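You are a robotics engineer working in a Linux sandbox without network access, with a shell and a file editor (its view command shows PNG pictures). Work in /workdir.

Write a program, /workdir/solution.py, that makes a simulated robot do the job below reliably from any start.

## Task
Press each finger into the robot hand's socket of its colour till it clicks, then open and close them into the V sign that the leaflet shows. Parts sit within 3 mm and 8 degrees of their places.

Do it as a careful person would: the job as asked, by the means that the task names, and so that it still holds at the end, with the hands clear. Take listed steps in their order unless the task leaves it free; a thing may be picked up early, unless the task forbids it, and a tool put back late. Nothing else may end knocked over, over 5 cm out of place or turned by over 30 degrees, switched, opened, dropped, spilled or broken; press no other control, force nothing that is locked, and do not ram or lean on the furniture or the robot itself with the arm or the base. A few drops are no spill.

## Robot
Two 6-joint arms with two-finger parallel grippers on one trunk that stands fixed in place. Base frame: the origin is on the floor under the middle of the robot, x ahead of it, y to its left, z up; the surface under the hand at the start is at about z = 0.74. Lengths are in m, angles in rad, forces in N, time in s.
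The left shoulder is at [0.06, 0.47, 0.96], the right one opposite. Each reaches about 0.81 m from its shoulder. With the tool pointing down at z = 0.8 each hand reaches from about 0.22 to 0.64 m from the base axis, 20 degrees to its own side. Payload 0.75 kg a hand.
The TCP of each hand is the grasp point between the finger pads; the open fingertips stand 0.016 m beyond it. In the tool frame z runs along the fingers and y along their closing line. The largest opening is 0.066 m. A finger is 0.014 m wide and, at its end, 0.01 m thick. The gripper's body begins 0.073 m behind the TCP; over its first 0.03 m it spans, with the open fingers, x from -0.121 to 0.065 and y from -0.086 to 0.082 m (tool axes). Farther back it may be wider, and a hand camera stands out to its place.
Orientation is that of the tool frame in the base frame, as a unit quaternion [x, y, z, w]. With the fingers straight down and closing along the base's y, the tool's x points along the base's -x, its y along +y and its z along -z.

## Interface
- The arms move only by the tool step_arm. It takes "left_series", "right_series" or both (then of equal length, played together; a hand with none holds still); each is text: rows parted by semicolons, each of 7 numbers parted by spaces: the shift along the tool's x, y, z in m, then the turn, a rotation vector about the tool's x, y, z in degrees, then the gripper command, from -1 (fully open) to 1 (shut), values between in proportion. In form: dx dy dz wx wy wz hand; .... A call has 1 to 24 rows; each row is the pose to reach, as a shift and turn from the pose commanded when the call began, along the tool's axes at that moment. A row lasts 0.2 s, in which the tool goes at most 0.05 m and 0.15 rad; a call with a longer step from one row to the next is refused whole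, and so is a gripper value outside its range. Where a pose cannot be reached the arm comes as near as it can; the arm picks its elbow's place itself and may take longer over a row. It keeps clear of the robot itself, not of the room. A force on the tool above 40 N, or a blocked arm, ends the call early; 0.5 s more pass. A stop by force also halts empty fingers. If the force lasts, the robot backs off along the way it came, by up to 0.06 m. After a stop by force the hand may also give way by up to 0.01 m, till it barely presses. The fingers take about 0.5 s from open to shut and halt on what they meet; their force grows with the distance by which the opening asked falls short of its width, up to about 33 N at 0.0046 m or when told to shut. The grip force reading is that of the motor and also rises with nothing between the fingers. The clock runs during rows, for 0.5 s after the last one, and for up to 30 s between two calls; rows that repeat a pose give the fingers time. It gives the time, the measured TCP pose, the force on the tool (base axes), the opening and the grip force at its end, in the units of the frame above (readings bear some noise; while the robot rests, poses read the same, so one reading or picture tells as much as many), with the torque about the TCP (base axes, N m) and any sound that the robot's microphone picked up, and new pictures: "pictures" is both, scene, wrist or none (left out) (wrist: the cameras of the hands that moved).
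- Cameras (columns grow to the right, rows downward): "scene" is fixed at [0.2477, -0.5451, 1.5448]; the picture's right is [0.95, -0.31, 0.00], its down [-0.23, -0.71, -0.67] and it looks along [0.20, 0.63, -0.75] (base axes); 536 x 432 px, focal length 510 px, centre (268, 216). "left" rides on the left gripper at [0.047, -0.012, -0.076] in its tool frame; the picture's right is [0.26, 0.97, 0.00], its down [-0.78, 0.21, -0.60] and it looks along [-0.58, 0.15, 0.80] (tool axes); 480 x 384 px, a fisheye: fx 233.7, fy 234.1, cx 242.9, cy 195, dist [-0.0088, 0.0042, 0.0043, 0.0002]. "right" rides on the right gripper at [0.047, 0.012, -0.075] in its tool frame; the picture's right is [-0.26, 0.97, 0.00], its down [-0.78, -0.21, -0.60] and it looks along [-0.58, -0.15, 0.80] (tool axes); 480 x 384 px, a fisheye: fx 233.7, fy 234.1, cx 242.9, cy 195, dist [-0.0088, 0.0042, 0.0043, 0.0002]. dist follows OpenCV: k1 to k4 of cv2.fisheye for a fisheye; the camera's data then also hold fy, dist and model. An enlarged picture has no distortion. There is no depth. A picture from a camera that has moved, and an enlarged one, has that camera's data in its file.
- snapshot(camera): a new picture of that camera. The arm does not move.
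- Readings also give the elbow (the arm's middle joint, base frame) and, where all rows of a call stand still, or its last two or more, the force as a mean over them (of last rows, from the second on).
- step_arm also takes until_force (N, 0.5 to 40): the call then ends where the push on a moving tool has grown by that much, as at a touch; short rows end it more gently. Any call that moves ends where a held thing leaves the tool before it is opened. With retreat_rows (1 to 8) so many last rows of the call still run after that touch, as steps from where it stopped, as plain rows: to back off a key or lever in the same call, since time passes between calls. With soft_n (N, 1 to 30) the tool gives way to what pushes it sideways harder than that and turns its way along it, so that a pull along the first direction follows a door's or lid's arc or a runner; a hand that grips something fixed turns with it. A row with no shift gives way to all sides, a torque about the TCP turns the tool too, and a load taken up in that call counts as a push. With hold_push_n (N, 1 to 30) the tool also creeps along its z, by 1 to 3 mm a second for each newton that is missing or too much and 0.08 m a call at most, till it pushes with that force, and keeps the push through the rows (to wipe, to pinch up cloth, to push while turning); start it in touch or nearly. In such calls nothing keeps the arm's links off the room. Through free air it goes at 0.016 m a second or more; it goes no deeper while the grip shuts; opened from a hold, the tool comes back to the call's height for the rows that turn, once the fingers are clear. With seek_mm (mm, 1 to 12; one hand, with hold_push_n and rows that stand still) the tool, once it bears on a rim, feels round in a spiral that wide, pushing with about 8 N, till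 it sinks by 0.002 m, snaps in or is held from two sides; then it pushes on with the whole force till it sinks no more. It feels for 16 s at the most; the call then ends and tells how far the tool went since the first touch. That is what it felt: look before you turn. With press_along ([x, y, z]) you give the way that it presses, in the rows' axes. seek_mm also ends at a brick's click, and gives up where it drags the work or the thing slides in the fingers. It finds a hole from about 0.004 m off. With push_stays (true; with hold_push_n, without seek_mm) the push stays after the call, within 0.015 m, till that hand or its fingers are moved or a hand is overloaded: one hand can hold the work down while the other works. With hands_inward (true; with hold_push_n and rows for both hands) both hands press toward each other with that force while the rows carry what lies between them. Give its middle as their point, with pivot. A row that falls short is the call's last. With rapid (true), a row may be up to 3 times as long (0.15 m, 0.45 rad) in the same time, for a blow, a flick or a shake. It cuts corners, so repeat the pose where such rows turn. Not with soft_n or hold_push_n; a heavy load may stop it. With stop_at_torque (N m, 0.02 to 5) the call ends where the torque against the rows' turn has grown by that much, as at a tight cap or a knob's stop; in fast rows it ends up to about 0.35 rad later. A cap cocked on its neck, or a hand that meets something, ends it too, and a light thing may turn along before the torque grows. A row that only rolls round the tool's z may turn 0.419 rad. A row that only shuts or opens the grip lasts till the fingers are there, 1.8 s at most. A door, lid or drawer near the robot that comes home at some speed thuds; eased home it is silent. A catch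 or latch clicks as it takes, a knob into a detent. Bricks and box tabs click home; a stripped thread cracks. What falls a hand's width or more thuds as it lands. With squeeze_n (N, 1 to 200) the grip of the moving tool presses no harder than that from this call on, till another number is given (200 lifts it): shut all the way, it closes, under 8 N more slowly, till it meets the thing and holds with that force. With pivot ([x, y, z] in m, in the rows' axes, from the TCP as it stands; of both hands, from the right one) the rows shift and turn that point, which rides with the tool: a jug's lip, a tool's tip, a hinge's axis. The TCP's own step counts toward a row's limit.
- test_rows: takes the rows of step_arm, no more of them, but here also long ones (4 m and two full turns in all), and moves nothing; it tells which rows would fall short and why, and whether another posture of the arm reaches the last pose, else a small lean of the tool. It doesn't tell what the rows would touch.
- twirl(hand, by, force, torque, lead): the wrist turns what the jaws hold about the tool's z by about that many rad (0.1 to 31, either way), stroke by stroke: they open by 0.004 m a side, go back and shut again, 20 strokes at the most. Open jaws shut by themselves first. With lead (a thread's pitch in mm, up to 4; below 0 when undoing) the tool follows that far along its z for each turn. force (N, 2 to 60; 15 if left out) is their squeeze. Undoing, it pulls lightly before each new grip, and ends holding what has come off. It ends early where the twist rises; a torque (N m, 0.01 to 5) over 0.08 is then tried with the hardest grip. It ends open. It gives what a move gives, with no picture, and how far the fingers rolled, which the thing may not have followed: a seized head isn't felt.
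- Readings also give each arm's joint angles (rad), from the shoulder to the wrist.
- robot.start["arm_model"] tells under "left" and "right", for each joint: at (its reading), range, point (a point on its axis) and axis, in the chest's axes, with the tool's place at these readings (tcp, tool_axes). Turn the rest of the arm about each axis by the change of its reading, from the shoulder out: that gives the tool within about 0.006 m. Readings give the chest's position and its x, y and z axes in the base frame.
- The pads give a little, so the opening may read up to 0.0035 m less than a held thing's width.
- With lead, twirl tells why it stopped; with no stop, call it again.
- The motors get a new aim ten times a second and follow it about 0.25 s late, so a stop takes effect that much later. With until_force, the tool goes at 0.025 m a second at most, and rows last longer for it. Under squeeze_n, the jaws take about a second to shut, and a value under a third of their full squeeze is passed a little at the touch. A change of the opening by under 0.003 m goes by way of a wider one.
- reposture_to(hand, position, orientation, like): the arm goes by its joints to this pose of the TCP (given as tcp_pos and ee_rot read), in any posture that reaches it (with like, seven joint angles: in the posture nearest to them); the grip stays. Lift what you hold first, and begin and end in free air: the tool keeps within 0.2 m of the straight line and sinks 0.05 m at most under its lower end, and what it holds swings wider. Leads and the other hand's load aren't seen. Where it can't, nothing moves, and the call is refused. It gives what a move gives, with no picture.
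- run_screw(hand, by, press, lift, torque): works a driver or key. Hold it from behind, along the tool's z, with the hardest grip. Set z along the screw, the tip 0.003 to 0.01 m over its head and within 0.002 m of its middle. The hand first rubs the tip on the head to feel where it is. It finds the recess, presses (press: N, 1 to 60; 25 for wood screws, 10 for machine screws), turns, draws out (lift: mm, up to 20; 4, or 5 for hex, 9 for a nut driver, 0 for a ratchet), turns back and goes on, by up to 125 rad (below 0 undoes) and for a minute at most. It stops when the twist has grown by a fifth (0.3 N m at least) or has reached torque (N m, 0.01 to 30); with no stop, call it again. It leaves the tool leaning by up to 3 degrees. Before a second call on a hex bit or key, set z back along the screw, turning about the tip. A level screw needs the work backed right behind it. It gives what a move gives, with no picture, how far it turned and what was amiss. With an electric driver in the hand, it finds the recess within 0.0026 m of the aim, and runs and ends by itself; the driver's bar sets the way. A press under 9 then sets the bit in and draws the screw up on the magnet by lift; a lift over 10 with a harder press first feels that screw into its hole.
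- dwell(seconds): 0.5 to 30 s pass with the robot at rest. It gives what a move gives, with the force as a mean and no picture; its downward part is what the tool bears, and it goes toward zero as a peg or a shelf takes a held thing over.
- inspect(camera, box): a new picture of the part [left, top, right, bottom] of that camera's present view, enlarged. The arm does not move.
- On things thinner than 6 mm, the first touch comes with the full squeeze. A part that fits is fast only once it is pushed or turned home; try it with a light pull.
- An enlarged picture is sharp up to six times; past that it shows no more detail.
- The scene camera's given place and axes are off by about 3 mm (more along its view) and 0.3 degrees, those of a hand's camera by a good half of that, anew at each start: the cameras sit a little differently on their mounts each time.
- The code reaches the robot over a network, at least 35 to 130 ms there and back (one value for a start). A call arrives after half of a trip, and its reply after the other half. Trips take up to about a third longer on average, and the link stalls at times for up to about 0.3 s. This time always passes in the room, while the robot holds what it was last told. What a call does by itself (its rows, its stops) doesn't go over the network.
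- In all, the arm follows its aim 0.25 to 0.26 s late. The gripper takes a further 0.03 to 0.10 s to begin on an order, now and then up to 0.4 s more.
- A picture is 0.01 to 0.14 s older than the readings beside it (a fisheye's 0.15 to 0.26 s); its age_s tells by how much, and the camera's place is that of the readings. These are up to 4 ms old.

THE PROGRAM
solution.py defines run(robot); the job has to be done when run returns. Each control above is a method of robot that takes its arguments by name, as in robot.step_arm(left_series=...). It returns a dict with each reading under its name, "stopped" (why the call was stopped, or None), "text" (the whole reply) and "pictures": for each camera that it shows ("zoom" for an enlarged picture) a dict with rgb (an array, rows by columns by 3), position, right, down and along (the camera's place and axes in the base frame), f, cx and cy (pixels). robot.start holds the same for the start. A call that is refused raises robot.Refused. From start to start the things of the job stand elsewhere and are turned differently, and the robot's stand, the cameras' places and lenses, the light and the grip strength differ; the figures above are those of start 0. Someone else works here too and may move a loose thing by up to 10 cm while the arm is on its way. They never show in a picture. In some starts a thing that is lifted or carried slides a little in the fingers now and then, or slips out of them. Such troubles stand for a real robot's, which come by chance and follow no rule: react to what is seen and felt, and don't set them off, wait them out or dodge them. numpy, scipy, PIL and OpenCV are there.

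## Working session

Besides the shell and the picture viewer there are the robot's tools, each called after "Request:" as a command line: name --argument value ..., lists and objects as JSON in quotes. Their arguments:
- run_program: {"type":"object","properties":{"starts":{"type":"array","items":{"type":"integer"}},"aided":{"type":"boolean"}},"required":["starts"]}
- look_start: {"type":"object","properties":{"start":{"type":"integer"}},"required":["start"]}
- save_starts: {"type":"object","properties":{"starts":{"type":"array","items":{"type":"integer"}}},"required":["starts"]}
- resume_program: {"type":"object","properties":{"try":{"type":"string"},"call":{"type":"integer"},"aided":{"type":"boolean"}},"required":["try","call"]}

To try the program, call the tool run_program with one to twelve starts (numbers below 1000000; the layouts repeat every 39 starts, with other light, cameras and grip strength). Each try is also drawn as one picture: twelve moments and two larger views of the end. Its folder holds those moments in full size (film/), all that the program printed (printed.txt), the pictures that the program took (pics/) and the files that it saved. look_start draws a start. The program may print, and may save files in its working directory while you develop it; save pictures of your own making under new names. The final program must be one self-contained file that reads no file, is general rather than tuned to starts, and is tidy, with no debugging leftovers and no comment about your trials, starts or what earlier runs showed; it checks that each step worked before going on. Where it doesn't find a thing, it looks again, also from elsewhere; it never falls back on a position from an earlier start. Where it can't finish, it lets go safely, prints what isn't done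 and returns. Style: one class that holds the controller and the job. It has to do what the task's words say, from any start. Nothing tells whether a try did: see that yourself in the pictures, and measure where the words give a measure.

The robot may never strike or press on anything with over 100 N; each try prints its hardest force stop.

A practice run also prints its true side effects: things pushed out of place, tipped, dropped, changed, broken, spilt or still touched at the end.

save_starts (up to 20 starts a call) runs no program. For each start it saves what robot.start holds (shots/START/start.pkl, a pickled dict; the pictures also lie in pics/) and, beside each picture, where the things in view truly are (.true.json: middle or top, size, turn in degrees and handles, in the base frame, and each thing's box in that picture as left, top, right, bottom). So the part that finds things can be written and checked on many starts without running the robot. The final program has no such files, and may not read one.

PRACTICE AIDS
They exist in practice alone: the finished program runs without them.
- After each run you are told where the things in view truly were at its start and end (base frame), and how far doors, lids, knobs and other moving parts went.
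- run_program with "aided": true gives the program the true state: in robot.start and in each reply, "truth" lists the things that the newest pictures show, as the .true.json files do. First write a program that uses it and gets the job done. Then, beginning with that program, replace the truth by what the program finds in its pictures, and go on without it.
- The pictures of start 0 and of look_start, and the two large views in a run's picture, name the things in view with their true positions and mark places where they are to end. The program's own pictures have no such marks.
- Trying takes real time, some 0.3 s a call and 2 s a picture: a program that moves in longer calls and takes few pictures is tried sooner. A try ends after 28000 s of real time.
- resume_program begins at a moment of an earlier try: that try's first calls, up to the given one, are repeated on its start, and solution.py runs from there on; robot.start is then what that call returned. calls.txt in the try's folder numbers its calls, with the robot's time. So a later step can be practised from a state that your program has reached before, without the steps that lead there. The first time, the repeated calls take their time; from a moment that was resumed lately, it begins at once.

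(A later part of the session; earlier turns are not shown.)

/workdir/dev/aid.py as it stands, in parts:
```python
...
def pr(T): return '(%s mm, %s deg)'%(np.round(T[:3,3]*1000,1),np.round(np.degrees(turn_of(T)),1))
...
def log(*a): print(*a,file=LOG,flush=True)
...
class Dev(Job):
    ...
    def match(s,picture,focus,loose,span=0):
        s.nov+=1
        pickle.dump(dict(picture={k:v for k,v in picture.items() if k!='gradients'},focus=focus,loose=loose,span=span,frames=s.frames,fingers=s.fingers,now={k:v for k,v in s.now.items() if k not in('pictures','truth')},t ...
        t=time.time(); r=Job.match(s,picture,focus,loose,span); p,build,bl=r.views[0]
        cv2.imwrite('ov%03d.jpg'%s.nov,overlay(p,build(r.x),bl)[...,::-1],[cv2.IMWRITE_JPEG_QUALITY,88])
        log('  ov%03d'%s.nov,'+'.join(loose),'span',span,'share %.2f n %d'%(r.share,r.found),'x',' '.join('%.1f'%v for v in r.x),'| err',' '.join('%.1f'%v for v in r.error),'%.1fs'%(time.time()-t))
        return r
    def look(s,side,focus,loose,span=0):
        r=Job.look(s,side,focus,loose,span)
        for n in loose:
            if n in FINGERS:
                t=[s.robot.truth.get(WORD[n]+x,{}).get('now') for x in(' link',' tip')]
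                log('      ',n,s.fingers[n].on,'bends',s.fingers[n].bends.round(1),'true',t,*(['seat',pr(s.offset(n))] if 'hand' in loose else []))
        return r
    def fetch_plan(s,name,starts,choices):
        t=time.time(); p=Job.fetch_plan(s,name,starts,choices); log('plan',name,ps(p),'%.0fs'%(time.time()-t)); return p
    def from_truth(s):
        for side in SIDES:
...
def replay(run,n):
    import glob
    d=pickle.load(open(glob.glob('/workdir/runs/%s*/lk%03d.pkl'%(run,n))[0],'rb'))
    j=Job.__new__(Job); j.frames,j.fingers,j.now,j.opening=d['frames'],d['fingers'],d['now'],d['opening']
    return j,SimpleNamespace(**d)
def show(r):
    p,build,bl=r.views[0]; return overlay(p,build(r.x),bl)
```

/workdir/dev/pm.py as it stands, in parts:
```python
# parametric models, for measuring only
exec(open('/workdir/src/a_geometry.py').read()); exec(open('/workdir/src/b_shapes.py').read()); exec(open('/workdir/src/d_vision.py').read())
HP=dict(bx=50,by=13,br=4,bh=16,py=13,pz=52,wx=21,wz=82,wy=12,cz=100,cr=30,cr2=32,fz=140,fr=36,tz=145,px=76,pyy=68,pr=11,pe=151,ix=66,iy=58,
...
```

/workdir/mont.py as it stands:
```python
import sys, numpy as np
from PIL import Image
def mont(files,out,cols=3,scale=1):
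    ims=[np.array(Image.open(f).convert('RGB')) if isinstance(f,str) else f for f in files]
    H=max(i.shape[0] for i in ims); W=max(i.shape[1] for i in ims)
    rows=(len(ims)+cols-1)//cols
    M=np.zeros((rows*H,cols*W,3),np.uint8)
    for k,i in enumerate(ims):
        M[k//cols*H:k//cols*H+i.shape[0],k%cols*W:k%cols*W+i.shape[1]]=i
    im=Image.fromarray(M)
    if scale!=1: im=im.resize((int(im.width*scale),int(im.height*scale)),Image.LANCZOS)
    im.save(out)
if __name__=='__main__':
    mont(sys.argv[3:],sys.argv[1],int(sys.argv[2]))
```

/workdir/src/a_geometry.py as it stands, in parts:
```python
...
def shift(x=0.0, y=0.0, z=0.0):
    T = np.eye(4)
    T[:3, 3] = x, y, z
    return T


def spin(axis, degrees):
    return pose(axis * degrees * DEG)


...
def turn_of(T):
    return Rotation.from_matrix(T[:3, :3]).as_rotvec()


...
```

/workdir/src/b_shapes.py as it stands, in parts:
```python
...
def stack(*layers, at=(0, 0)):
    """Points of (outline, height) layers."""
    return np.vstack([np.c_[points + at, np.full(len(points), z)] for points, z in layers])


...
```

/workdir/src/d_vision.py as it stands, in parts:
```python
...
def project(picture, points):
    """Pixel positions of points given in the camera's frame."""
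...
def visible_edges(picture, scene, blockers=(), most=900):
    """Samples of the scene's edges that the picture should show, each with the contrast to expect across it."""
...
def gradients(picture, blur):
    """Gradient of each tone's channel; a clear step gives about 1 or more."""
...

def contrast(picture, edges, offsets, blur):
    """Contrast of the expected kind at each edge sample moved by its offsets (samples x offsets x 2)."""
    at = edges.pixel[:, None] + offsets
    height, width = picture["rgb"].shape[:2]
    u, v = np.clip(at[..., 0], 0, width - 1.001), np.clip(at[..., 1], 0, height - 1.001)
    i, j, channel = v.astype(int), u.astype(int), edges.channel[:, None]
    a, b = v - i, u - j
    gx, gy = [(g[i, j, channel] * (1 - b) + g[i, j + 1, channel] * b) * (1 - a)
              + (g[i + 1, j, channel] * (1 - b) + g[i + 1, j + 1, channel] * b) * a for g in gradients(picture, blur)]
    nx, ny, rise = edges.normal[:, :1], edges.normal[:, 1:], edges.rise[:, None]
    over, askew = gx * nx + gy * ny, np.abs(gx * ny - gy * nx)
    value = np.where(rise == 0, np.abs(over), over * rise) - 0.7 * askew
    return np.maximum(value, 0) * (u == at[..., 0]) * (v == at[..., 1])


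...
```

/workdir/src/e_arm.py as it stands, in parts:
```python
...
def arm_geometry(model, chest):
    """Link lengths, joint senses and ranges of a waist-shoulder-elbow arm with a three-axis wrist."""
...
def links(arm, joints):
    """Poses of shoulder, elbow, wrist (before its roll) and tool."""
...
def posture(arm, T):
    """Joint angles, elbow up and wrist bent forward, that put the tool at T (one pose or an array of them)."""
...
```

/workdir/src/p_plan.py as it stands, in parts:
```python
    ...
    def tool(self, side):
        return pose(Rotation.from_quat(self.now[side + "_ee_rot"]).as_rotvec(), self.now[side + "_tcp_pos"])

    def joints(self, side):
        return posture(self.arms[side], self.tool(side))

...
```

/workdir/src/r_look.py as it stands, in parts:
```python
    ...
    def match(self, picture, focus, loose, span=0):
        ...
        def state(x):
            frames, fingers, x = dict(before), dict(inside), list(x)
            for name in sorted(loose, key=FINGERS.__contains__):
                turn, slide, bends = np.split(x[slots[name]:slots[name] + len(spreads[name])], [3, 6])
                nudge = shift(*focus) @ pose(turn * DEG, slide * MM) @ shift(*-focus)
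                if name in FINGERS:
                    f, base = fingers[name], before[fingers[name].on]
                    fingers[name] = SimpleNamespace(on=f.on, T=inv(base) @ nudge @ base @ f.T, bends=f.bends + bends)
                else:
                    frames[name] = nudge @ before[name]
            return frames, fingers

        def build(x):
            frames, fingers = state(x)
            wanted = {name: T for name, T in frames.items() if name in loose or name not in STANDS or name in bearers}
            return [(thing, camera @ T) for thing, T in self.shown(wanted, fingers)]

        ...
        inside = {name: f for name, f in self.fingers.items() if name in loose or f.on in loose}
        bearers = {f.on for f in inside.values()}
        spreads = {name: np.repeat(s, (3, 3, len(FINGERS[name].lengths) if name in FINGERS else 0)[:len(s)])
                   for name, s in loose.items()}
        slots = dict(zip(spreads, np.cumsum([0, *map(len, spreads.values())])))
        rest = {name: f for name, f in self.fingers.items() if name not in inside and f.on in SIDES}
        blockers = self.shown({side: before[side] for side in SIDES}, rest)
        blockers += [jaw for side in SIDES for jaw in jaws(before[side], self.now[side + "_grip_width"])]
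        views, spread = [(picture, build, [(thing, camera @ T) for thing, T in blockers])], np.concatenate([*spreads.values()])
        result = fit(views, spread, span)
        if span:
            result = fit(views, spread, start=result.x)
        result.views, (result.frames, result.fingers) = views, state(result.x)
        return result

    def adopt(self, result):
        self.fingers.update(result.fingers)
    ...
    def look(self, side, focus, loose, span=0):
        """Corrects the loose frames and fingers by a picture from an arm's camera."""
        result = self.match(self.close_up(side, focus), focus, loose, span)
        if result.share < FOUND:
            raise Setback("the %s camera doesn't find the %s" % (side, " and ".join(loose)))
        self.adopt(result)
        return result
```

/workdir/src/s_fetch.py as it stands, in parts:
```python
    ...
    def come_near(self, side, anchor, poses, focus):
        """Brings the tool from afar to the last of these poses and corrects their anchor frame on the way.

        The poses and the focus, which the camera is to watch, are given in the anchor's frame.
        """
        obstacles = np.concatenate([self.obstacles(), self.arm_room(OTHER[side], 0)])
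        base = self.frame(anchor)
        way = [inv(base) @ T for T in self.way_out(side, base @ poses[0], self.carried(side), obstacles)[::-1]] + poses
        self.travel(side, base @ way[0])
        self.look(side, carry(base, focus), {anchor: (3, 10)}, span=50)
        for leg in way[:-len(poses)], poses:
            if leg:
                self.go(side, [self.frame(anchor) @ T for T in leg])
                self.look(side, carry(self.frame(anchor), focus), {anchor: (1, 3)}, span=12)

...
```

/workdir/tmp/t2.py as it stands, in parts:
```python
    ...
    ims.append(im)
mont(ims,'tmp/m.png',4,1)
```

```bash
cd /workdir; python3 - <<'E'
s=open('src/d_vision.py').read()
a=s.index('def contrast('); 
s=s[:a]+'''def contrast(gx, gy, nx, ny, rise):
    """How well a gradient shows an edge with this normal; rise is the sign to expect, or 0 for either."""
    over, askew = gx * nx + gy * ny, np.abs(gx * ny - gy * nx)
    return np.maximum(np.where(rise == 0, np.abs(over), over * rise) - 0.7 * askew, 0)


def nearest_edges(picture, edges, span):
    """How far along its normal each sample finds its edge, and how sure that is."""
    steps = np.linspace(-span, span, 2 * int(min(2 * span, 14)) + 1)
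    at = edges.pixel[:, None] + steps[:, None] * edges.normal[:, None]
    u, v = np.clip(at, 0, np.array(picture["rgb"].shape[1::-1]) - 1.001).transpose(2, 0, 1)
    i, j, channel = v.astype(int), u.astype(int), edges.channel[:, None]
    a, b = v - i, u - j
    gx, gy = [(g[i, j, channel] * (1 - b) + g[i, j + 1, channel] * b) * (1 - a)
              + (g[i + 1, j, channel] * (1 - b) + g[i + 1, j + 1, channel] * b) * a
              for g in gradients(picture, 0.7 if span < 6 else 1.5)]
    value = contrast(gx, gy, edges.normal[:, :1], edges.normal[:, 1:], edges.rise[:, None])
    left, mid, right = value[:, :-2], value[:, 1:-1], value[:, 2:]
    strength = mid / (mid + 0.6) * (mid > left) * (mid >= right)
    i, k = np.arange(len(mid)), np.argmax(strength * np.exp(-0.8 * (steps[1:-1] / span) ** 2), 1)
    fine = 0.5 * (right - left)[i, k] / np.maximum((2 * mid - left - right)[i, k], 1e-6)
    return steps[k + 1] + np.clip(fine, -0.5, 0.5) * (steps[1] - steps[0]), strength[i, k]


def linearised(view, edges, x):
    """Pixel positions of the edge samples at parameters x, and their derivatives."""
    def pixels(parameters):
        poses = np.array([T for _, T in view.build(parameters)])[edges.link]
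        return project(view.picture, np.einsum("nij,nj->ni", poses[:, :3, :3], edges.local) + poses[:, :3, 3])

    at = pixels(x)
    return at, np.stack([pixels(x + d) - at for d in 1e-3 * np.eye(len(x))], 2) * 1e3


def guesses(view, count, stride=3):
    """The likeliest parameters, by trying many turns of the shapes at every slide across the picture."""
    chance, size = np.random.default_rng(0), view.size
    edges = visible_edges(view.picture, view.build(np.zeros(size)), view.blockers)
    if len(edges.weight) < 10:
        return []
    total = np.cumsum(edges.weight)
    some = np.searchsorted(total, np.linspace(0, total[-1], 242)[1:-1])
    edges = SimpleNamespace(**{key: value[some] for key, value in vars(edges).items()})
    at, J = linearised(view, edges, np.zeros(size))
    mean = J.mean(0)
    slide_to_x = mean.T @ np.linalg.inv(mean @ mean.T + 1e-6 * np.eye(2))
    reach = int(np.clip(2.8 * np.linalg.norm(mean, 2), 2 * stride, 100) / stride)
    slides = stride * (np.moveaxis(np.indices((2 * reach + 1,) * 2)[::-1], 0, 2) - reach)

    direction = np.round(np.arctan2(edges.normal[:, 1], edges.normal[:, 0]) / (np.pi / 8)).astype(int)
    kinds, kind = np.unique(np.c_[edges.channel, edges.rise, direction], axis=0, return_inverse=True)
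    gx, gy = [g[::stride, ::stride] for g in gradients(view.picture, 0.75 * stride)]
    maps = np.array([contrast(gx[..., c], gy[..., c], np.cos(d * np.pi / 8), np.sin(d * np.pi / 8), r) for c, r, d in kinds])
    maps = np.pad(maps / (maps + 0.6), [(0, 0), (2 * reach,) * 2, (2 * reach,) * 2], constant_values=0.1).astype(np.float32)
    windows = np.lib.stride_tricks.sliding_window_view(maps, slides.shape[:2], (1, 2))

    def tried(x):
        x = x - slide_to_x @ mean @ x
        u, v = np.clip(np.round((at + J @ x) / stride).astype(int) + reach, 0, np.array(windows.shape[2:0:-1]) - 1).T
        slid = x + slides @ slide_to_x.T
        score = windows[kind.ravel(), v, u].mean(0) * np.exp(-0.01 * (slid ** 2).sum(2))
        return score.max(), slid.reshape(-1, size)[score.argmax()]

    trials = [tried(x) for x in chance.normal(0, 1, (250, size)) * np.linspace(0, 1.5, 250)[:, None] ** 0.3]
    for jitter in (0.5, 0.25):
        trials = sorted(trials, key=lambda trial: -trial[0])[:12]
        trials += [tried(x + chance.normal(0, jitter, size)) for _, x in trials for _ in range(10)]
    found = []
    for _, x in sorted(trials, key=lambda trial: -trial[0]):
        if len(found) < count and all(np.linalg.norm(J @ (x - other), axis=1).mean() > 2 * stride for other in found):
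            found.append(x)
    return found


def refine(view, x):
    """Moves the parameters till the shapes' edges lie on the picture's. Tells what share of the edges was found."""
    for stage, reach in enumerate((9, 9, 6, 6, 4, 3, 2.5, 2.5)):
        if stage in (0, 2, 5):
            edges = visible_edges(view.picture, view.build(x), view.blockers)
        if len(edges.weight) < 10:
            return SimpleNamespace(x=x, error=np.ones(len(x)), share=0.0, found=0.0)
        edges.pixel, J = linearised(view, edges, x)
        J = np.einsum("nij,ni->nj", J, edges.normal)
        gap, strength = nearest_edges(view.picture, edges, reach)
        move = np.zeros(len(x))
        for _ in range(4):
            w = edges.weight * strength / 25 / (1 + ((gap - J @ move) / (0.3 * reach)) ** 2) ** 2
            H = J.T * w @ J + np.eye(len(x))
            move = np.linalg.solve(H, J.T @ (w * gap) - x)
        x = x + move
    found = edges.weight @ ((np.abs(gap - J @ move) < 1.2) & (strength > 0.25))
    return SimpleNamespace(x=x, error=np.sqrt(np.diag(np.linalg.inv(H))), share=found / edges.weight.sum(), found=found)


def fit(view, search):
    """Fits a view's parameters, each of which is expected within about 1 of 0.

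    The view has a picture, blockers and build(parameters), which gives (body, pose in the camera's frame) pairs.
    """
    results = [refine(view, x) for x in [np.zeros(view.size), *(guesses(view, 3) if search else [])]]
    return max(results, key=lambda result: np.sqrt(result.share * result.found) * np.exp(-0.01 * result.x @ result.x))
'''
open('src/d_vision.py','w').write(s)
s=open('src/r_look.py').read()
s=s.replace("span=0","search=False").replace("loose, span)","loose, search)")
s=s.replace("frames, fingers, x = dict(before), dict(inside), list(x)","frames, fingers = dict(before), dict(inside)")
s=s.replace("np.split(x[slots[name]:slots[name] + len(spreads[name])], [3, 6])","np.split(x[slots[name]:][:len(spreads[name])] * spreads[name], [3, 6])")
a=s.index("        views, spread ="); b=s.index("        return result\n\n    def adopt")
s=s[:a]+'''        view = SimpleNamespace(picture=picture, build=build, blockers=[(thing, camera @ T) for thing, T in blockers],
                               size=sum(map(len, spreads.values())))
        result = fit(view, search)
        result.view, result.spread, (result.frames, result.fingers) = view, np.concatenate([*spreads.values()]), state(result.x)
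'''+s[b:]
open('src/r_look.py','w').write(s)
s=open('src/s_fetch.py').read()
s=s.replace("(3, 10)}, span=50","(4, 10)}, search=True").replace("span=12","search=True")
open('src/s_fetch.py','w').write(s)
s=open('dev/aid.py').read()
s=s.replace("span=0","search=False").replace("loose,span)","loose,search)").replace("span=span","search=search").replace("'span',span","'S'*search")
s=s.replace("p,build,bl=r.views[0]","p,build,bl=r.view.picture,r.view.build,r.view.blockers").replace("for v in r.x)","for v in r.x*r.spread)").replace("for v in r.error)","for v in r.error*r.spread)")
open('dev/aid.py','w').write(s)
E
export OMP_NUM_THREADS=1 OPENBLAS_NUM_THREADS=1; python3 - <<'E'
import sys; sys.path.insert(0,'dev')
from aid import *
j,d=replay('016',1)
t=time.time(); r=j.match(d.picture,d.focus,{'holder':(4,10)},True); print(r.share,r.found,r.x*r.spread,time.time()-t)
for g in guesses(r.view,5): q=refine(r.view,g); print((g*r.spread).round(1),(q.x*r.spread).round(1),q.share,q.found)
cv2.imwrite('tmp/m.png',show(r)[...,::-1])
E
```

```text
0.9048097354834591 1936.9315103759686 [ 4.3657  3.681  -8.5912 -5.6674 -4.7945 -0.8051] 1.57395601272583
[  5.8   5.8  -8.  -11.5  -4.9   6.5] [ 4.4  3.7 -8.6 -5.7 -4.8 -0.8] 0.9048097354834591 1936.9315103759686
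[ 10.    1.9  -6.4 -12.4  -7.4   2.4] [ 4.4  3.7 -8.6 -5.7 -4.8 -0.8] 0.9048097658776825 1936.9094064809478
[  9.2   0.1  -9.8 -15.1  -6.2   3.8] [ 4.4  3.7 -8.6 -5.7 -4.8 -0.8] 0.904809783053342 1936.9299545891413
[  3.5   2.3 -11.7  -9.4   0.1  -1.7] [ 4.4  3.7 -8.6 -5.7 -4.8 -0.8] 0.9048096834761531 1936.9369077911033
[ 1.9  4.8 -6.9 -9.4 -4.2  0.2] [ 4.4  3.7 -8.6 -5.7 -4.8 -0.8] 0.9048097388278579 1936.9279649160355
```

View /workdir/tmp/m.png

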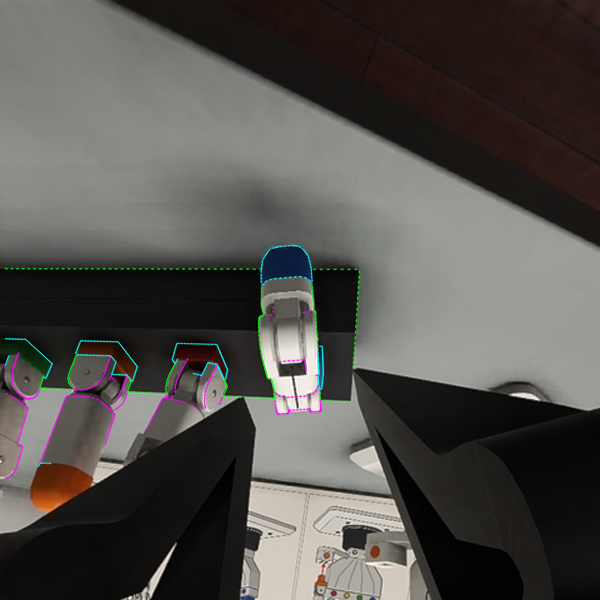

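```bash
cd /workdir; python3 - <<'E'
s=open('dev/aid.py').read()
s=s.replace('''        for n in loose:
            if n in FINGERS:
                t=''','''        for n in loose:
            if n in STANDS and 'printed robot hand' in s.robot.truth:
                t=s.robot.truth['printed robot hand' if n=='hand' else 'finger holder']; T=shift(*t['centre'][:2],TABLE+STANDS[n][2])@spin(Z,t['yaw'])@shift(y=-0.008*(n=='holder'))
                E=inv(s.tool(side))@T@inv(s.frames[n])@s.tool(side)
                if search: log('       toolerr',side,pr(E),'q',s.joints(side).round(2))
                pickle.dump((side,n,s.tool(side),E,r.share),open('errs.pkl','ab'))
            if n in FINGERS:
                t=''')
open('dev/aid.py','w').write(s)
E
```

```text
(no output)
```

Request:
run_program --starts '[20]' --aided true

```text
start 20: the program ran to its end; ended at 330 s after 205 calls; force stops 0; side effects: wh index link2 is still touched; picture: runs/017_start20/film.png
truly, at the start (base frame, m): printed robot hand middle [0.4, 0.079, 0.818], turned -19.0 degrees; printed index finger middle [0.324, -0.137, 0.78], turned -66.0 degrees; printed long finger middle [0.379, -0.263, 0.78], turned -66.0 degrees; printed ring finger middle [0.361, -0.221, 0.78], turned -66.0 degrees; printed little finger middle [0.305, -0.095, 0.78], turned -66.0 degrees; printed thumb middle [0.343, -0.179, 0.78], turned -66.0 degrees; ring finger tip middle [0.358, -0.214, 0.852], turned to 0.0 degrees (shut 0.0, open 95.0); ring finger link middle [0.36, -0.218, 0.814], turned to 0.0 degrees (shut 0.0, open 95.0); index finger tip middle [0.329, -0.147, 0.85], turned to 0.0 degrees (shut 0.0, open 95.0); long finger link middle [0.358, -0.272, 0.795],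 turned to 85.0 degrees (shut 0.0, open 95.0); thumb tip middle [0.343, -0.179, 0.82], turned to 0.0 degrees (shut 0.0, open 95.0); long finger tip middle [0.336, -0.284, 0.777], turned to 85.0 degrees (shut 0.0, open 95.0); index finger link middle [0.326, -0.14, 0.814], turned to 0.0 degrees (shut 0.0, open 95.0); finger holder middle [0.35, -0.175, 0.758], turned -66.0 degrees; little finger link middle [0.289, -0.102, 0.795], turned to 85.0 degrees (shut 0.0, open 95.0); green plug middle [0.291, 0.235, 0.746], turned 180.0 degrees
truly, at the end (base frame, m): printed robot hand middle [0.4, 0.079, 0.818], turned -19.0 degrees; printed index finger middle [0.438, 0.067, 0.962], turned -20.0 degrees; printed long finger middle [0.41, 0.076, 0.902], turned -19.0 degrees; printed ring finger middle [0.388, 0.084, 0.901], turned -18.0 degrees; printed little finger middle [0.365, 0.091, 0.902], turned -19.0 degrees; printed thumb middle [0.34, -0.178, 0.78], turned -67.0 degrees; index finger tip middle [0.454, 0.068, 1.031], turned to -0.0 degrees (shut 0.0, open 95.0); index finger link middle [0.444, 0.068, 0.995], turned to -0.0 degrees (shut 0.0, open 95.0); ring finger tip middle [0.381, 0.086, 0.973], turned to 0.0 degrees (shut 0.0, open 95.0); ring finger link middle [0.385, 0.084, 0.936], turned to 0.0 degrees (shut 0.0, open 95.0); long finger link middle [0.403, 0.054, 0.915], turned to 89.4 degrees (shut 0.0, open 95.0); little finger link middle [0.359, 0.074, 0.917], turned to 83.8 degrees (shut 0.0, open 95.0); long finger tip middle [0.398, 0.031, 0.896], turned to 84.8 degrees (shut 0.0, open 95.0); little finger tip middle [0.355, 0.056, 0.905], turned to 84.8 degrees (shut 0.0, open 95.0); leaflet middle [0.662, -0.046, 0.873], turned -76.0 degrees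; new nozzle middle [0.366, -0.505, 0.766], turned 90.0 degrees
truly, parts that move: ring finger tip turns from 0 (shut) to 95 (open) degrees: 0 at the start, 0 to 0.6 on the way, 0 at the end; ring finger link turns from 0 (shut) to 95 (open) degrees: 0 at the start, 0 to 0 on the way, 0 at the end; index finger tip turns from 0 (shut) to 95 (open) degrees: 0 at the start, 0 to 0 on the way, -0 at the end; long finger link turns from 0 (shut) to 95 (open) degrees: 85 at the start, 85 to 90.4 on the way, 89.4 at the end; thumb tip turns from 0 (shut) to 95 (open) degrees: 0 at the start, 0 to 0 on the way, 0 at the end; long finger tip turns from 0 (shut) to 95 (open) degrees: 85 at the start, 84.8 to 85 on the way, 84.8 at the end; index finger link turns from 0 (shut) to 95 (open) degrees: 0 at the start, 0 to 0 on the way, -0 at the end; little finger link turns from 0 (shut) to 95 (open) degrees: 85 at the start, 83.7 to 86.2 on the way, 83.8 at the end
blue 2.9 Rk1x25*
clicked set()
yellow 4.3 Rk1x25*
clicked set()
green 4.3 Re2x40*
clicked set()
red 3.9 Le2y-38*
Setback("the left camera doesn't find the hand")
```

```bash
cd /workdir/runs/017_start20; grep -v '^  #.*rows' trace.txt | sed 's/| err.* \([0-9.]*s\)$/\1/' | cut -c1-170 | head -210
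```

```text
plan blue 2.9 Rk1x25* 0s
> pick blue [call 2]
> park left [call 2]
> travel left [call 2]
> take blue right [call 4]
> come_near right holder [call 5]
> travel right [call 5]
  ov001 holder S share 0.90 n 1951 x 4.4 3.6 -8.6 -5.8 -5.0 -1.0 2.3s
       toolerr right ([-4.3  4.6  2. ] mm, [ 0.9 -2.8 -9.9] deg) q [ 1.31  0.29  2.07 -0.76  0.71  1.44]
  ov002 holder S share 0.90 n 1737 x -0.3 0.1 -0.2 1.2 0.1 0.6 0.9s
       toolerr right ([-2.8  4.5  2.1] mm, [  0.5  -2.8 -10. ] deg) q [ 1.28  0.29  2.08 -0.69  0.66  1.53]
  ov003 holder S share 0.95 n 1329 x 0.1 -0.3 -0.1 1.6 -0.7 0.8 1.3s
       toolerr right ([-2.6  4.8  2.1] mm, [  0.6  -2.7 -10. ] deg) q [ 1.27  0.33  2.07 -0.7   0.65  1.54]
  ov004 holder+blue  share 0.95 n 1329 x -0.1 0.1 -0.0 -0.4 0.1 -0.1 -0.1 -0.0 -0.0 -0.1 -0.0 0.0 0.1 0.2 0.6s
       blue holder bends [85.1 85.2] true [85.0, 85.0]
> home_in right 0.001 [call 14]
  ov005 holder+blue  share 0.94 n 1405 x 0.1 -0.1 -0.1 0.3 0.4 0.7 -0.1 -0.1 -0.0 -0.0 -0.1 0.0 -0.2 0.0 0.5s
       blue holder bends [85.  85.2] true [85.0, 85.0]
> home_in right 0.001 [call 19]
  ov006 holder+blue  share 0.91 n 1266 x 0.0 -0.2 -0.1 1.0 0.2 -0.2 -0.1 -0.1 -0.0 -0.0 0.0 0.0 0.2 -0.2 0.6s
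       blue holder bends [85.1 85. ] true [85.0, 85.0]
> withdraw right [call 24]
> check_hold blue [call 25]
  ov007 blue S share 0.84 n 509 x -0.1 -0.1 -0.3 -0.2 1.7 -0.0 -0.3 -0.5 0.6s
       blue right bends [84.9 84.5] true [86.1, 85.0]
plan blue 2.1 Rk1x25* 0s
> set_in blue [call 26]
> park left [call 26]
> come_near right hand [call 26]
> travel right [call 26]
  ov008 hand S share 0.88 n 1611 x 4.4 5.0 -6.2 -5.2 1.3 5.1 1.7s
       toolerr right ([-1.7 -1.6  4.7] mm, [ 2.9  1.7 -8.5] deg) q [ 1.08  0.6   1.07 -0.06  1.03 -0.18]
  ov009 hand S share 0.81 n 1402 x -0.3 0.3 -0.1 1.6 -0.9 1.2 0.7s
       toolerr right ([-0.5 -0.7  5.7] mm, [ 3.   1.3 -8.6] deg) q [ 1.06  0.56  1.15  0.01  0.97 -0.09]
  ov010 hand+blue  share 0.80 n 1834 x 0.0 0.1 -0.0 -0.0 0.0 0.1 -0.1 -0.3 0.0 0.2 0.0 -0.0 0.3 0.1 0.4s
       blue right bends [85.1 84.7] true [86.1, 84.9] seat ([-1.5 -1.8 33.1] mm, [ 0.1 -0.6  0.5] deg)
> home_in right 0.0012 [call 32]
  ov011 hand+blue  share 0.82 n 1896 x -0.0 -0.0 -0.1 0.7 -0.4 0.0 -0.0 -0.1 -0.1 0.0 -0.0 -0.0 0.0 -0.1 0.4s
       blue right bends [85.2 84.6] true [86.1, 84.9] seat ([-1.5 -0.2 25. ] mm, [-0.1  0.2  0.3] deg)
> home_in right 0.0007 [call 37]
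  ov012 hand+blue  share 0.83 n 1912 x 0.0 -0.0 -0.1 0.7 -0.5 -0.1 0.1 -0.0 -0.0 0.2 -0.1 -0.1 0.0 -0.1 0.4s
       blue right bends [85.2 84.4] true [86.1, 84.8] seat ([-0.3  1.6 17.7] mm, [ 0.2 -0.  -0.3] deg)
  ov013 hand+blue  share 0.84 n 1894 x 0.0 0.1 -0.0 0.4 -0.2 0.2 -0.0 -0.0 -0.2 -0.0 0.0 -0.0 0.0 -0.1 0.5s
       blue right bends [85.2 84.3] true [86.1, 84.8] seat ([-0.3 -0.4 16.5] mm, [-0.  -0.2 -0.1] deg)
  ov014 hand+blue  share 0.83 n 1836 x -0.1 -0.0 -0.1 0.4 -0.6 -1.0 0.2 -0.3 0.3 0.2 -0.2 -0.1 0.4 -0.2 0.5s
       blue right bends [85.6 84.1] true [86.2, 84.8] seat ([-0.8  1.1 13.1] mm, [0.8 0.1 0.4] deg)
  ov015 hand+blue  share 0.82 n 1544 x -0.0 -0.1 0.0 1.2 -0.2 0.5 -0.5 0.2 -0.2 0.1 0.4 0.2 -0.4 0.3 0.4s
       blue right bends [85.2 84.4] true [83.7, 84.8] seat ([-0.3 -0.8  2.4] mm, [-0.6 -0.1 -0.3] deg)
> release blue [call 51]
> let_go right [call 52]
> withdraw right [call 54]
plan yellow 4.3 Rk1x25* 0s
> pick yellow [call 55]
> park left [call 55]
> take yellow right [call 55]
> come_near right holder [call 56]
> travel right [call 56]
  ov016 holder S share 0.84 n 688 x 4.8 0.6 -0.8 21.1 1.6 0.4 1.3s
       toolerr right ([-9.9  2.9  5.8] mm, [ -0.4  -0.9 -11. ] deg) q [ 0.95 -0.06  2.59 -0.97  0.48  1.51]
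  ov017 holder S share 0.86 n 784 x 0.3 -0.0 0.2 3.8 2.2 1.5 0.9s
       toolerr right ([-6.7  4.6  5.3] mm, [ -0.1  -0.1 -10.9] deg) q [ 0.81 -0.01  2.58 -1.08  0.33  1.56]
  ov018 holder S share 0.86 n 885 x 0.2 0.0 0.0 1.2 0.6 -0.9 1.1s
       toolerr right ([-5.6  5.5  3.9] mm, [  0.1  -0.  -11. ] deg) q [ 0.79  0.04  2.55 -1.16  0.31  1.62]
  ov019 holder+yellow  share 0.89 n 907 x 0.1 0.1 0.1 0.3 0.1 -0.4 -0.1 0.1 -0.0 0.0 -0.1 -0.0 -0.1 -0.3 0.4s
       yellow holder bends [84.9 84.7] true [85.0, 85.0]
> home_in right 0.001 [call 65]
  ov020 holder+yellow  share 0.89 n 941 x -0.1 -0.1 -0.1 0.6 -0.3 0.1 -0.1 -0.1 -0.1 0.0 0.0 -0.0 0.1 -0.2 0.4s
       yellow holder bends [85.  84.4] true [85.0, 85.0]
> home_in right 0.001 [call 70]
  ov021 holder+yellow  share 0.88 n 995 x -0.1 -0.2 -0.0 0.6 -0.5 0.2 -0.1 -0.1 0.1 0.0 -0.0 -0.0 0.4 -0.1 0.6s
       yellow holder bends [85.4 84.4] true [85.0, 85.0]
> withdraw right [call 74]
> check_hold yellow [call 75]
  ov022 yellow S share 0.79 n 513 x 0.7 -0.3 -0.9 0.3 1.8 0.1 -0.1 -0.3 0.8s
       yellow right bends [85.3 84.1] true [86.3, 85.0]
plan yellow 2.3 Rk1x25* 0s
> set_in yellow [call 76]
> park left [call 76]
> come_near right hand [call 76]
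> travel right [call 76]
  ov023 hand S share 0.81 n 1418 x 5.1 4.6 0.1 0.4 7.5 4.7 1.6s
       toolerr right ([-1.5 -0.5  3.4] mm, [ 3.2  1.6 -8.7] deg) q [ 1.    0.58  1.1  -0.06  1.02 -0.14]
  ov024 hand S share 0.83 n 1403 x -0.4 0.4 0.2 1.6 -0.3 1.7 1.0s
       toolerr right ([0.4 0.  4.6] mm, [ 3.2  1.8 -8.4] deg) q [ 0.95  0.58  1.14  0.09  0.98 -0.22]
  ov025 hand+yellow  share 0.80 n 1836 x -0.0 0.1 -0.0 0.3 0.0 0.3 -0.0 -0.3 0.3 0.1 -0.1 0.0 0.1 -0.2 0.5s
       yellow right bends [85.4 83.9] true [86.3, 84.9] seat ([-1.1 -3.6 24.9] mm, [-0.7 -0.2  0. ] deg)
> home_in right 0.0012 [call 83]
  ov026 hand+yellow  share 0.81 n 1945 x 0.1 0.1 0.1 -0.8 0.1 0.4 -0.1 -0.2 -0.2 -0.1 0.1 -0.1 0.2 0.0 0.5s
       yellow right bends [85.6 83.9] true [86.3, 84.9] seat ([ 1.1  0.6 25.5] mm, [ 0.1 -0.5 -0.3] deg)
> home_in right 0.0007 [call 86]
  ov027 hand+yellow  share 0.81 n 1851 x -0.1 -0.1 -0.0 1.3 -0.8 -0.4 -0.1 0.2 -0.0 0.1 0.1 0.1 -0.1 0.1 0.5s
       yellow right bends [85.6 84. ] true [86.3, 84.8] seat ([-0.4 -0.6 15.2] mm, [-0.7  0.3 -0.4] deg)
  ov028 hand+yellow  share 0.80 n 1865 x 0.1 0.1 -0.0 -0.1 -0.3 0.2 0.1 -0.2 0.1 0.1 -0.0 -0.1 0.3 -0.1 0.4s
       yellow right bends [85.8 83.9] true [86.3, 84.8] seat ([-1.   0.1 17. ] mm, [ 0.1  0.  -0. ] deg)
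  ov029 hand+yellow  share 0.79 n 1861 x 0.0 0.0 0.0 0.2 -0.1 -0.0 -0.1 0.0 -0.1 -0.0 0.1 0.0 -0.1 -0.1 0.6s
       yellow right bends [85.7 83.8] true [88.6, 84.8] seat ([-0.3  1.5 13.8] mm, [ 0.4 -0.3 -0.2] deg)
  ov030 hand+yellow  share 0.77 n 1696 x 0.0 0.0 -0.0 1.0 -0.8 0.1 -0.1 -0.2 -0.0 -0.0 0.1 -0.0 0.1 -0.2 0.5s
       yellow right bends [85.8 83.7] true [90.4, 84.8] seat ([-0.4  1.8  5.1] mm, [ 0.2 -0.5  0.2] deg)
> release yellow [call 100]
> let_go right [call 101]
> withdraw right [call 103]
plan green 4.3 Re2x40* 9s
> pick green [call 104]
> park left [call 104]
> take green right [call 104]
> come_near right holder [call 105]
> travel right [call 105]
  ov031 holder S share 0.91 n 3084 x 6.2 2.9 1.1 -12.7 3.5 -2.7 2.0s
       toolerr right ([-5.5  6.7  0.3] mm, [ 0.4 -2.6 -9.7] deg) q [ 1.01 -0.05  2.35 -1.05  0.63  1.53]
  ov032 holder S share 0.89 n 3268 x -0.1 0.4 -0.2 1.2 -1.2 0.5 2.0s
       toolerr right ([-3.   6.8  1.1] mm, [  0.2  -2.  -10.1] deg) q [ 0.97 -0.07  2.4  -1.08  0.48  1.61]
  ov033 holder S share 0.87 n 2956 x -0.1 -0.1 -0.1 0.9 -1.0 0.8 1.4s
       toolerr right ([-2.9  7.   1.3] mm, [  0.3  -2.1 -10.1] deg) q [ 0.95 -0.03  2.39 -1.08  0.47  1.6 ]
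  ov034 holder+green  share 0.87 n 2839 x 0.0 0.0 -0.0 -0.1 0.1 -0.0 -0.0 -0.2 -0.2 0.0 -0.0 0.0 0.1 -0.1 0.5s
       green holder bends [ 0.1 -0.1] true [0.0, 0.0]
> home_in right 0.001 [call 114]
  ov035 holder+green  share 0.89 n 2757 x -0.0 -0.0 -0.1 0.5 0.0 0.5 0.0 0.1 -0.1 -0.0 -0.1 0.1 0.2 -0.1 0.8s
       green holder bends [ 0.2 -0.3] true [0.0, 0.0]
  ov036 holder+green  share 0.88 n 2825 x 0.1 -0.0 0.1 -0.4 0.4 -0.0 -0.0 -0.0 -0.1 -0.0 0.0 0.0 -0.0 -0.0 0.5s
       green holder bends [ 0.2 -0.3] true [0.0, 0.0]
> home_in right 0.001 [call 124]
  ov037 holder+green  share 0.87 n 1984 x -0.0 -0.1 -0.1 1.0 -0.5 0.6 -0.0 0.0 -0.2 -0.0 0.1 -0.1 -0.1 0.1 0.5s
       green holder bends [ 0.1 -0.2] true [0.0, 0.0]
> withdraw right [call 128]
> check_hold green [call 129]
  ov038 green S share 0.73 n 605 x -0.8 -0.7 0.2 -0.5 2.6 0.1 -0.3 0.1 1.2s
       green right bends [-0.2 -0.1] true [0.0, -0.0]
plan green 2.4 Re2x40* 0s
> set_in green [call 130]
> park left [call 130]
> come_near right hand [call 130]
> travel right [call 130]
  ov039 hand S share 0.65 n 581 x 2.9 3.2 -0.1 -20.1 12.1 -2.6 3.6s
       toolerr right ([-0.8 -9.9 -2.3] mm, [-0.7  0.4 -7.5] deg) q [ 1.05  0.56  0.88 -0.03  1.01 -0.11]
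  ov040 hand S share 0.54 n 840 x 0.7 0.5 0.0 3.5 -6.1 1.9 1.0s
       toolerr right ([-1.2 -4.7  1.3] mm, [-0.2  1.2 -8. ] deg) q [ 1.06  0.53  1.06  0.04  0.85 -0.11]
  ov041 hand S share 0.57 n 869 x 0.4 0.6 0.2 0.2 -0.0 2.6 0.7s
       toolerr right ([-0.3 -2.9  3.3] mm, [ 0.4  1.4 -8.3] deg) q [ 1.04  0.53  1.07  0.07  0.83 -0.13]
  ov042 hand+green  share 0.65 n 1790 x 0.2 0.4 0.1 -0.5 -0.3 1.1 0.3 0.2 0.1 -0.4 0.3 0.4 0.2 -0.2 0.4s
       green right bends [-0.  -0.3] true [0.0, 0.0] seat ([-2.6  0.9 36.8] mm, [ 0.1 -0.8 -0.1] deg)
> home_in right 0.0012 [call 139]
  ov043 hand+green  share 0.62 n 1619 x 0.0 0.4 0.1 1.1 -1.3 1.1 0.2 -0.1 -0.0 -0.2 0.4 -0.1 0.1 -0.2 0.5s
       green right bends [ 0.  -0.5] true [0.0, 0.0] seat ([-1.9 -0.2 24.2] mm, [ 0.4 -0.5 -0.2] deg)
  ov044 hand+green  share 0.67 n 1742 x 0.1 0.2 0.2 -0.4 0.1 1.2 0.3 -0.2 0.0 0.1 -0.1 0.3 -0.3 -0.4 0.5s
       green right bends [-0.2 -1. ] true [0.0, 0.0] seat ([ 0.3 -0.4 24.9] mm, [ 0.1 -0.1 -0.2] deg)
> home_in right 0.0007 [call 145]
  ov045 hand+green  share 0.63 n 1608 x 0.2 0.2 -0.1 1.4 -0.8 0.2 0.2 -0.0 -0.1 -0.4 0.3 -0.2 -0.0 -0.3 0.7s
       green right bends [-0.3 -1.3] true [-0.0, -0.0] seat ([-0.6 -2.1 15.6] mm, [-0.3 -0.1 -0.3] deg)
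  ov046 hand+green  share 0.69 n 1777 x 0.2 0.5 0.5 -0.1 -0.6 0.3 0.4 -0.1 -0.1 0.1 -0.2 -0.0 -0.3 -0.4 0.5s
       green right bends [-0.5 -1.7] true [-0.0, -0.0] seat ([-0.7  0.6 15.5] mm, [ 0.4 -0.5 -0.7] deg)
  ov047 hand+green  share 0.69 n 1811 x -0.1 0.1 0.1 -0.5 0.4 0.6 0.1 -0.1 -0.1 -0.2 0.4 -0.0 0.1 -0.2 0.5s
       green right bends [-0.5 -1.9] true [-0.0, -0.0] seat ([-1.1  1.  17.6] mm, [0.4 0.1 0.5] deg)
  ov048 hand+green  share 0.68 n 1725 x -0.0 0.0 0.1 0.1 -0.0 0.1 0.1 0.0 0.2 0.3 -0.1 0.1 -0.1 -0.2 0.4s
       green right bends [-0.5 -2. ] true [-0.0, -0.0] seat ([ 0.2  1.7 17.4] mm, [0.4 0.  0.2] deg)
  ov049 hand+green  share 0.69 n 1757 x -0.0 -0.1 -0.1 0.8 -0.7 0.3 0.0 0.2 -0.2 -0.4 -0.2 0.0 -0.4 -0.1 0.3s
       green right bends [-0.9 -2.2] true [0.0, 0.6] seat ([0.  0.6 9.3] mm, [ 0.3  0.1 -0.1] deg)
  ov050 hand+green  share 0.68 n 1797 x 0.1 -0.1 -0.2 0.7 -0.5 -0.5 0.0 -0.0 0.2 0.1 0.4 0.1 0.4 0.1 0.4s
       green right bends [-0.5 -2. ] true [-0.0, -0.0] seat ([-0.   0.2  3.4] mm, [-0.1 -0.2  0.6] deg)
> release green [call 169]
> let_go right [call 170]
> withdraw right [call 172]
plan red 3.9 Le2y-38* 0s
> pick red [call 173]
> park right [call 173]
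> travel right [call 173]
> take red left [call 175]
> come_near left holder [call 176]
> travel left [call 176]
  ov051 holder S share 0.81 n 1249 x 1.0 -4.2 4.6 -8.1 -8.6 -1.9 1.7s
       toolerr left ([ 2.1  4.9 -3.5] mm, [ 1.4 -0.2 -5.3] deg) q [ 1.11  0.68  1.2   0.22  0.63 -0.34]
  ov052 holder S share 0.86 n 1630 x -0.2 -0.2 -0.4 -1.8 -3.1 2.1 0.9s
       toolerr left ([ 4.3  7.2 -2.8] mm, [ 1.2  0.7 -5.6] deg) q [ 1.18  0.72  1.18 -0.05  0.57 -0.05]
  ov053 holder S share 0.84 n 1716 x 0.1 -0.0 0.0 0.3 -0.4 0.3 0.9s
       toolerr left ([ 4.9  7.3 -2.9] mm, [ 1.2  0.6 -5.6] deg) q [ 1.18  0.75  1.14 -0.04  0.58 -0.05]
  ov054 holder+red  share 0.84 n 1698 x 0.1 0.1 0.1 0.2 0.2 -0.1 -0.0 0.1 -0.7 0.1 -0.0 -0.3 -0.1 0.3 0.4s
       red holder bends [-0.1  0.3] true [0.0, 0.0]
> home_in left 0.001 [call 185]
  ov055 holder+red  share 0.87 n 1568 x -0.1 -0.0 0.1 0.1 0.3 -0.1 0.5 0.3 -0.1 0.1 0.1 -0.3 -0.0 0.1 0.3s
       red holder bends [-0.1  0.4] true [0.0, 0.0]
  ov056 holder+red  share 0.86 n 1582 x 0.1 0.1 0.0 0.0 -0.0 0.2 -0.1 -0.1 -0.0 0.0 -0.0 -0.2 0.1 -0.1 0.4s
       red holder bends [-0.   0.3] true [0.0, 0.0]
> home_in left 0.001 [call 195]
  ov057 holder+red  share 0.71 n 1081 x 0.0 0.1 0.1 -0.6 0.1 0.1 0.5 0.2 -0.1 -0.0 0.0 0.0 0.6 -0.7 0.3s
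       red holder bends [ 0.6 -0.4] true [0.0, 0.0]
> withdraw left [call 200]
> check_hold red [call 201]
  ov058 red S share 0.72 n 480 x -0.9 -1.1 -0.5 0.7 -0.2 0.1 -1.5 0.3 0.6s
       red left bends [-0.9 -0.1] true [-0.0, -0.0]
plan red 2.4 Le2y-38* 0s
> set_in red [call 202]
> park right [call 202]
> come_near left hand [call 202]
> travel left [call 202]
  ov059 hand S share 0.00 n 0 x 0.0 0.0 0.0 0.0 0.0 0.0 0.0s
Traceback (most recent call last):
  File "solution.py", line 14, in run
    print(n,ps(p)); j.fetch(n,p); todo.remove(n); print('clicked',j.clicked)
                    ~~~~~~~^^^^^
  File "SOL", line 1176, in fetch
    self.set_in(name)
    ~~~~~~~~~~~^^^^^^
  File "/workdir/dev/aid.py", line 48, in g
    log('>',n,*[x for x in a if isinstance(x,(str,int,float))],'[call %d]'%s.robot.n); return f(s,*a,**k)
                                                                                              ~^^^^^^^^^^
  File "SOL", line 1122, in set_in
    self.come_near(side, "hand", [inv(self.frames["hand"]) @ above(40)], socket[:3, 3])
    ~~~~~~~~~~~~~~^^^^^^^^^^^^^^^^^^^^^^^^^^^^^^^^^^^^^^^^^^^^^^^^^^^^^^^^^^^^^^^^^^^^^
  File "/workdir/dev/aid.py", line 48, in g
    log('>',n,*[x for x in a if isinstance(x,(str,int,float))],'[call %d]'%s.robot.n); return f(s,*a,**k)
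                                                                                              ~^^^^^^^^^^
```

View /workdir/runs/017_start20/film.png

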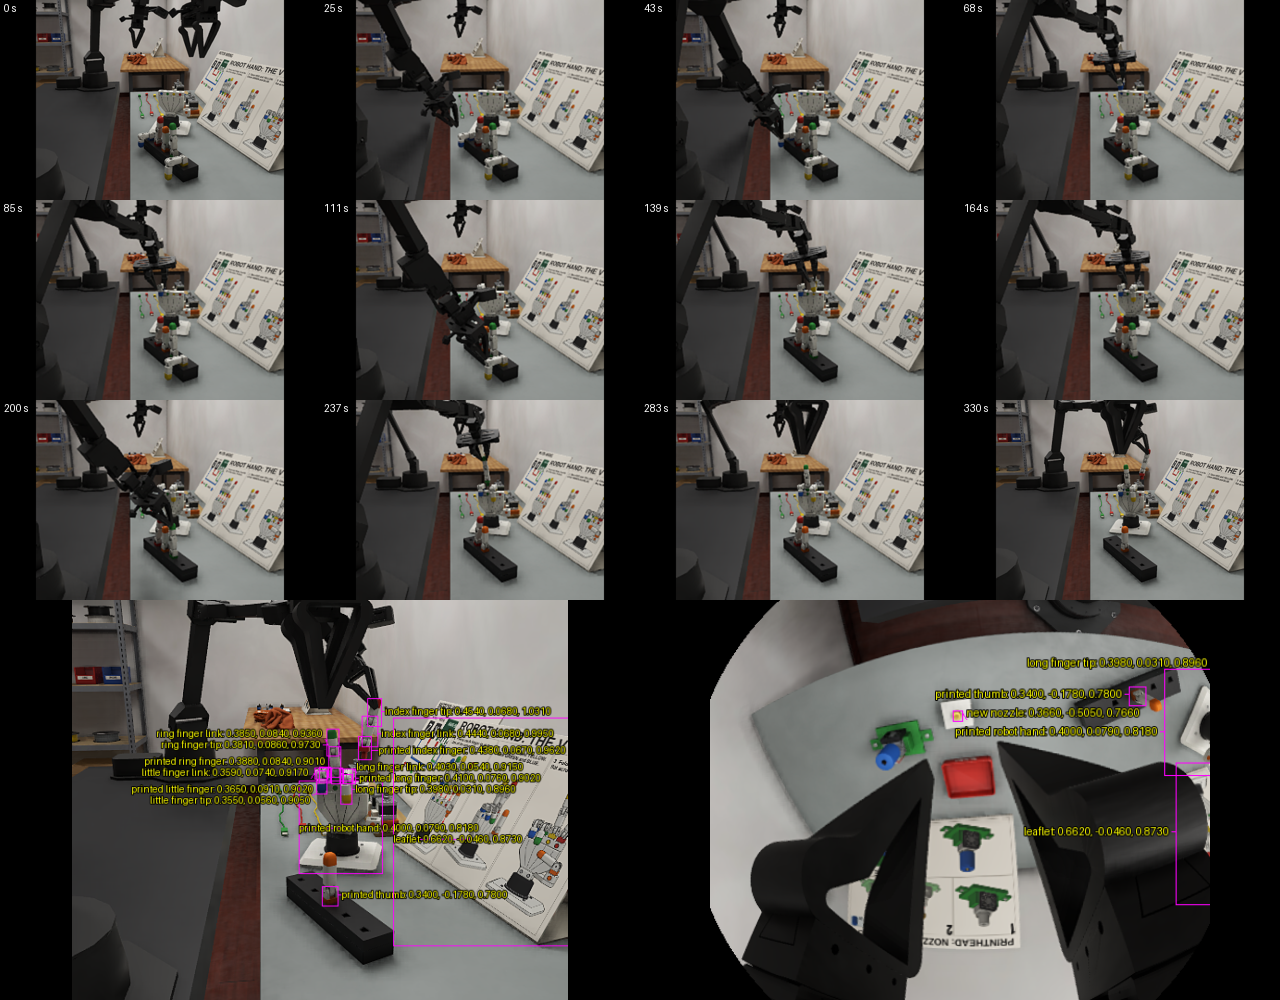

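```bash
cd /workdir; cat > tmp/cal.py <<'E'
import sys; sys.path.insert(0,'/workdir/dev')
from aid import *
from scipy.optimize import least_squares
import glob
st=pickle.load(open('/workdir/shots/20/start.pkl','rb'))
for run in sys.argv[1:]:
  f=open(glob.glob('/workdir/runs/%s*/errs.pkl'%run)[0],'rb'); R=[]
  while 1:
    try: R.append(pickle.load(f))
    except EOFError: break
  for side in SIDES:
    arm=arm_geometry(st['arm_model'][side],np.array(st['chest position']))
    D=[(posture(arm,T),T@E,n) for s,n,T,E,sh in R if s==side and sh>0.75]
    if len(D)<3: continue
    def res(p,grav=0):
        out=[]
        for q,Tt,n in D:
            E=inv(links(arm,q+p[:6]*DEG)[-1]@shift(*p[6:9]*MM))@Tt; out.append(np.r_[E[:3,3]/MM/2,turn_of(E)/DEG])
        return np.r_[np.ravel(out),p[:6]/3,p[6:9]/1.5]
    r=least_squares(res,np.zeros(9)); e=res(r.x)[:-9].reshape(-1,6)*[2,2,2,1,1,1]
    print(run,side,len(D),'delta',r.x.round(1),'rms',np.sqrt((e**2).mean(0)).round(1),'max',np.abs(e).max(0).round(1))
E
python3 tmp/cal.py 017; cd runs/017_start20; python3 ../../mont.py ../../tmp/m.png 4 ov007.jpg ov012.jpg ov029.jpg ov038.jpg ov039.jpg ov047.jpg ov058.jpg ov059.jpg; sed -n '/call 32/,/let_go/p' trace.txt | grep '#' | head -24
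```

```text
017 left 6 delta [-1.2 -0.7  1.   3.4  0.4  1.7  0.2  0.1 -0.1] rms [0.5 0.4 0.3 0.  0.1 0.1] max [0.9 0.8 0.7 0.1 0.2 0.2]
017 right 35 delta [ 1.2  0.6 -0.3 -4.1  0.3 -5.4 -1.1 -0.8  1.8] rms [1.4 0.7 1.3 0.4 0.5 0.3] max [2.9 2.1 4.3 0.7 1.2 0.7]
  #33 t=65 R rows 3 p [0.3502 0.0527 0.9523] F [-5.0, -6.8, -0.7] w 17.8 ff 21.8
  #34 t=66 R rows 2 p [0.3515 0.053  0.953 ] F [0.0, 0.3, -1.8] w 17.8 ff 22.5
  #35 t=67 R rows 2 p [0.3515 0.053  0.9535] F [2.1, 2.9, -3.3] w 17.8 ff 22.0
  #36 t=68 R rows 2 p [0.3504 0.053  0.955 ] F [1.6, 4.4, -3.2] w 17.8 ff 22.5
  #38 t=70 R rows 3 p [0.3507 0.0523 0.9483] F [0.6, 1.8, 3.9] w 17.8 ff 21.9
  #39 t=71 R rows 2 p [0.3506 0.0522 0.9455] F [-3.0, -4.7, 0.5] w 17.8 ff 22.2
  #40 t=72 R rows 2 p [0.3505 0.053  0.9451] F [-3.0, -4.4, 0.0] w 17.8 ff 21.7
  #41 t=73 R rows 2 p [0.3515 0.0544 0.9475] F [-5.4, -10.3, -2.8] w 17.8 ff 22.5
  #43 t=74 R rows 2 p [0.351  0.0544 0.9479] F [1.9, 3.9, -0.7] w 17.8 ff 21.8
  #44 t=76 R rows 2 p [0.3514 0.0532 0.9459] F [5.0, 9.7, 0.0] w 17.8 ff 21.9
  #45 t=76 R rows 2 p [0.3513 0.0521 0.9455] F [3.1, 6.1, -1.6] w 17.8 ff 21.9
  #46 t=78 R rows 2 p [0.3513 0.0526 0.9467] F [2.5, 6.0, -1.1] w 17.8 ff 21.9
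  #48 t=80 R rows 5 p [0.3516 0.0536 0.9421] F [1.3, 2.0, 4.7] w 17.8 ff 21.8
  #50 t=82 R rows 6 p [0.3513 0.0524 0.9323] F [-3.6, -6.4, 0.8] w 17.8 ff 22.4
  #52 t=84 R rows 2 p [0.3512 0.0523 0.9325] F [-3.1, -5.0, -3.1] w 17.8 ff 22.0
```

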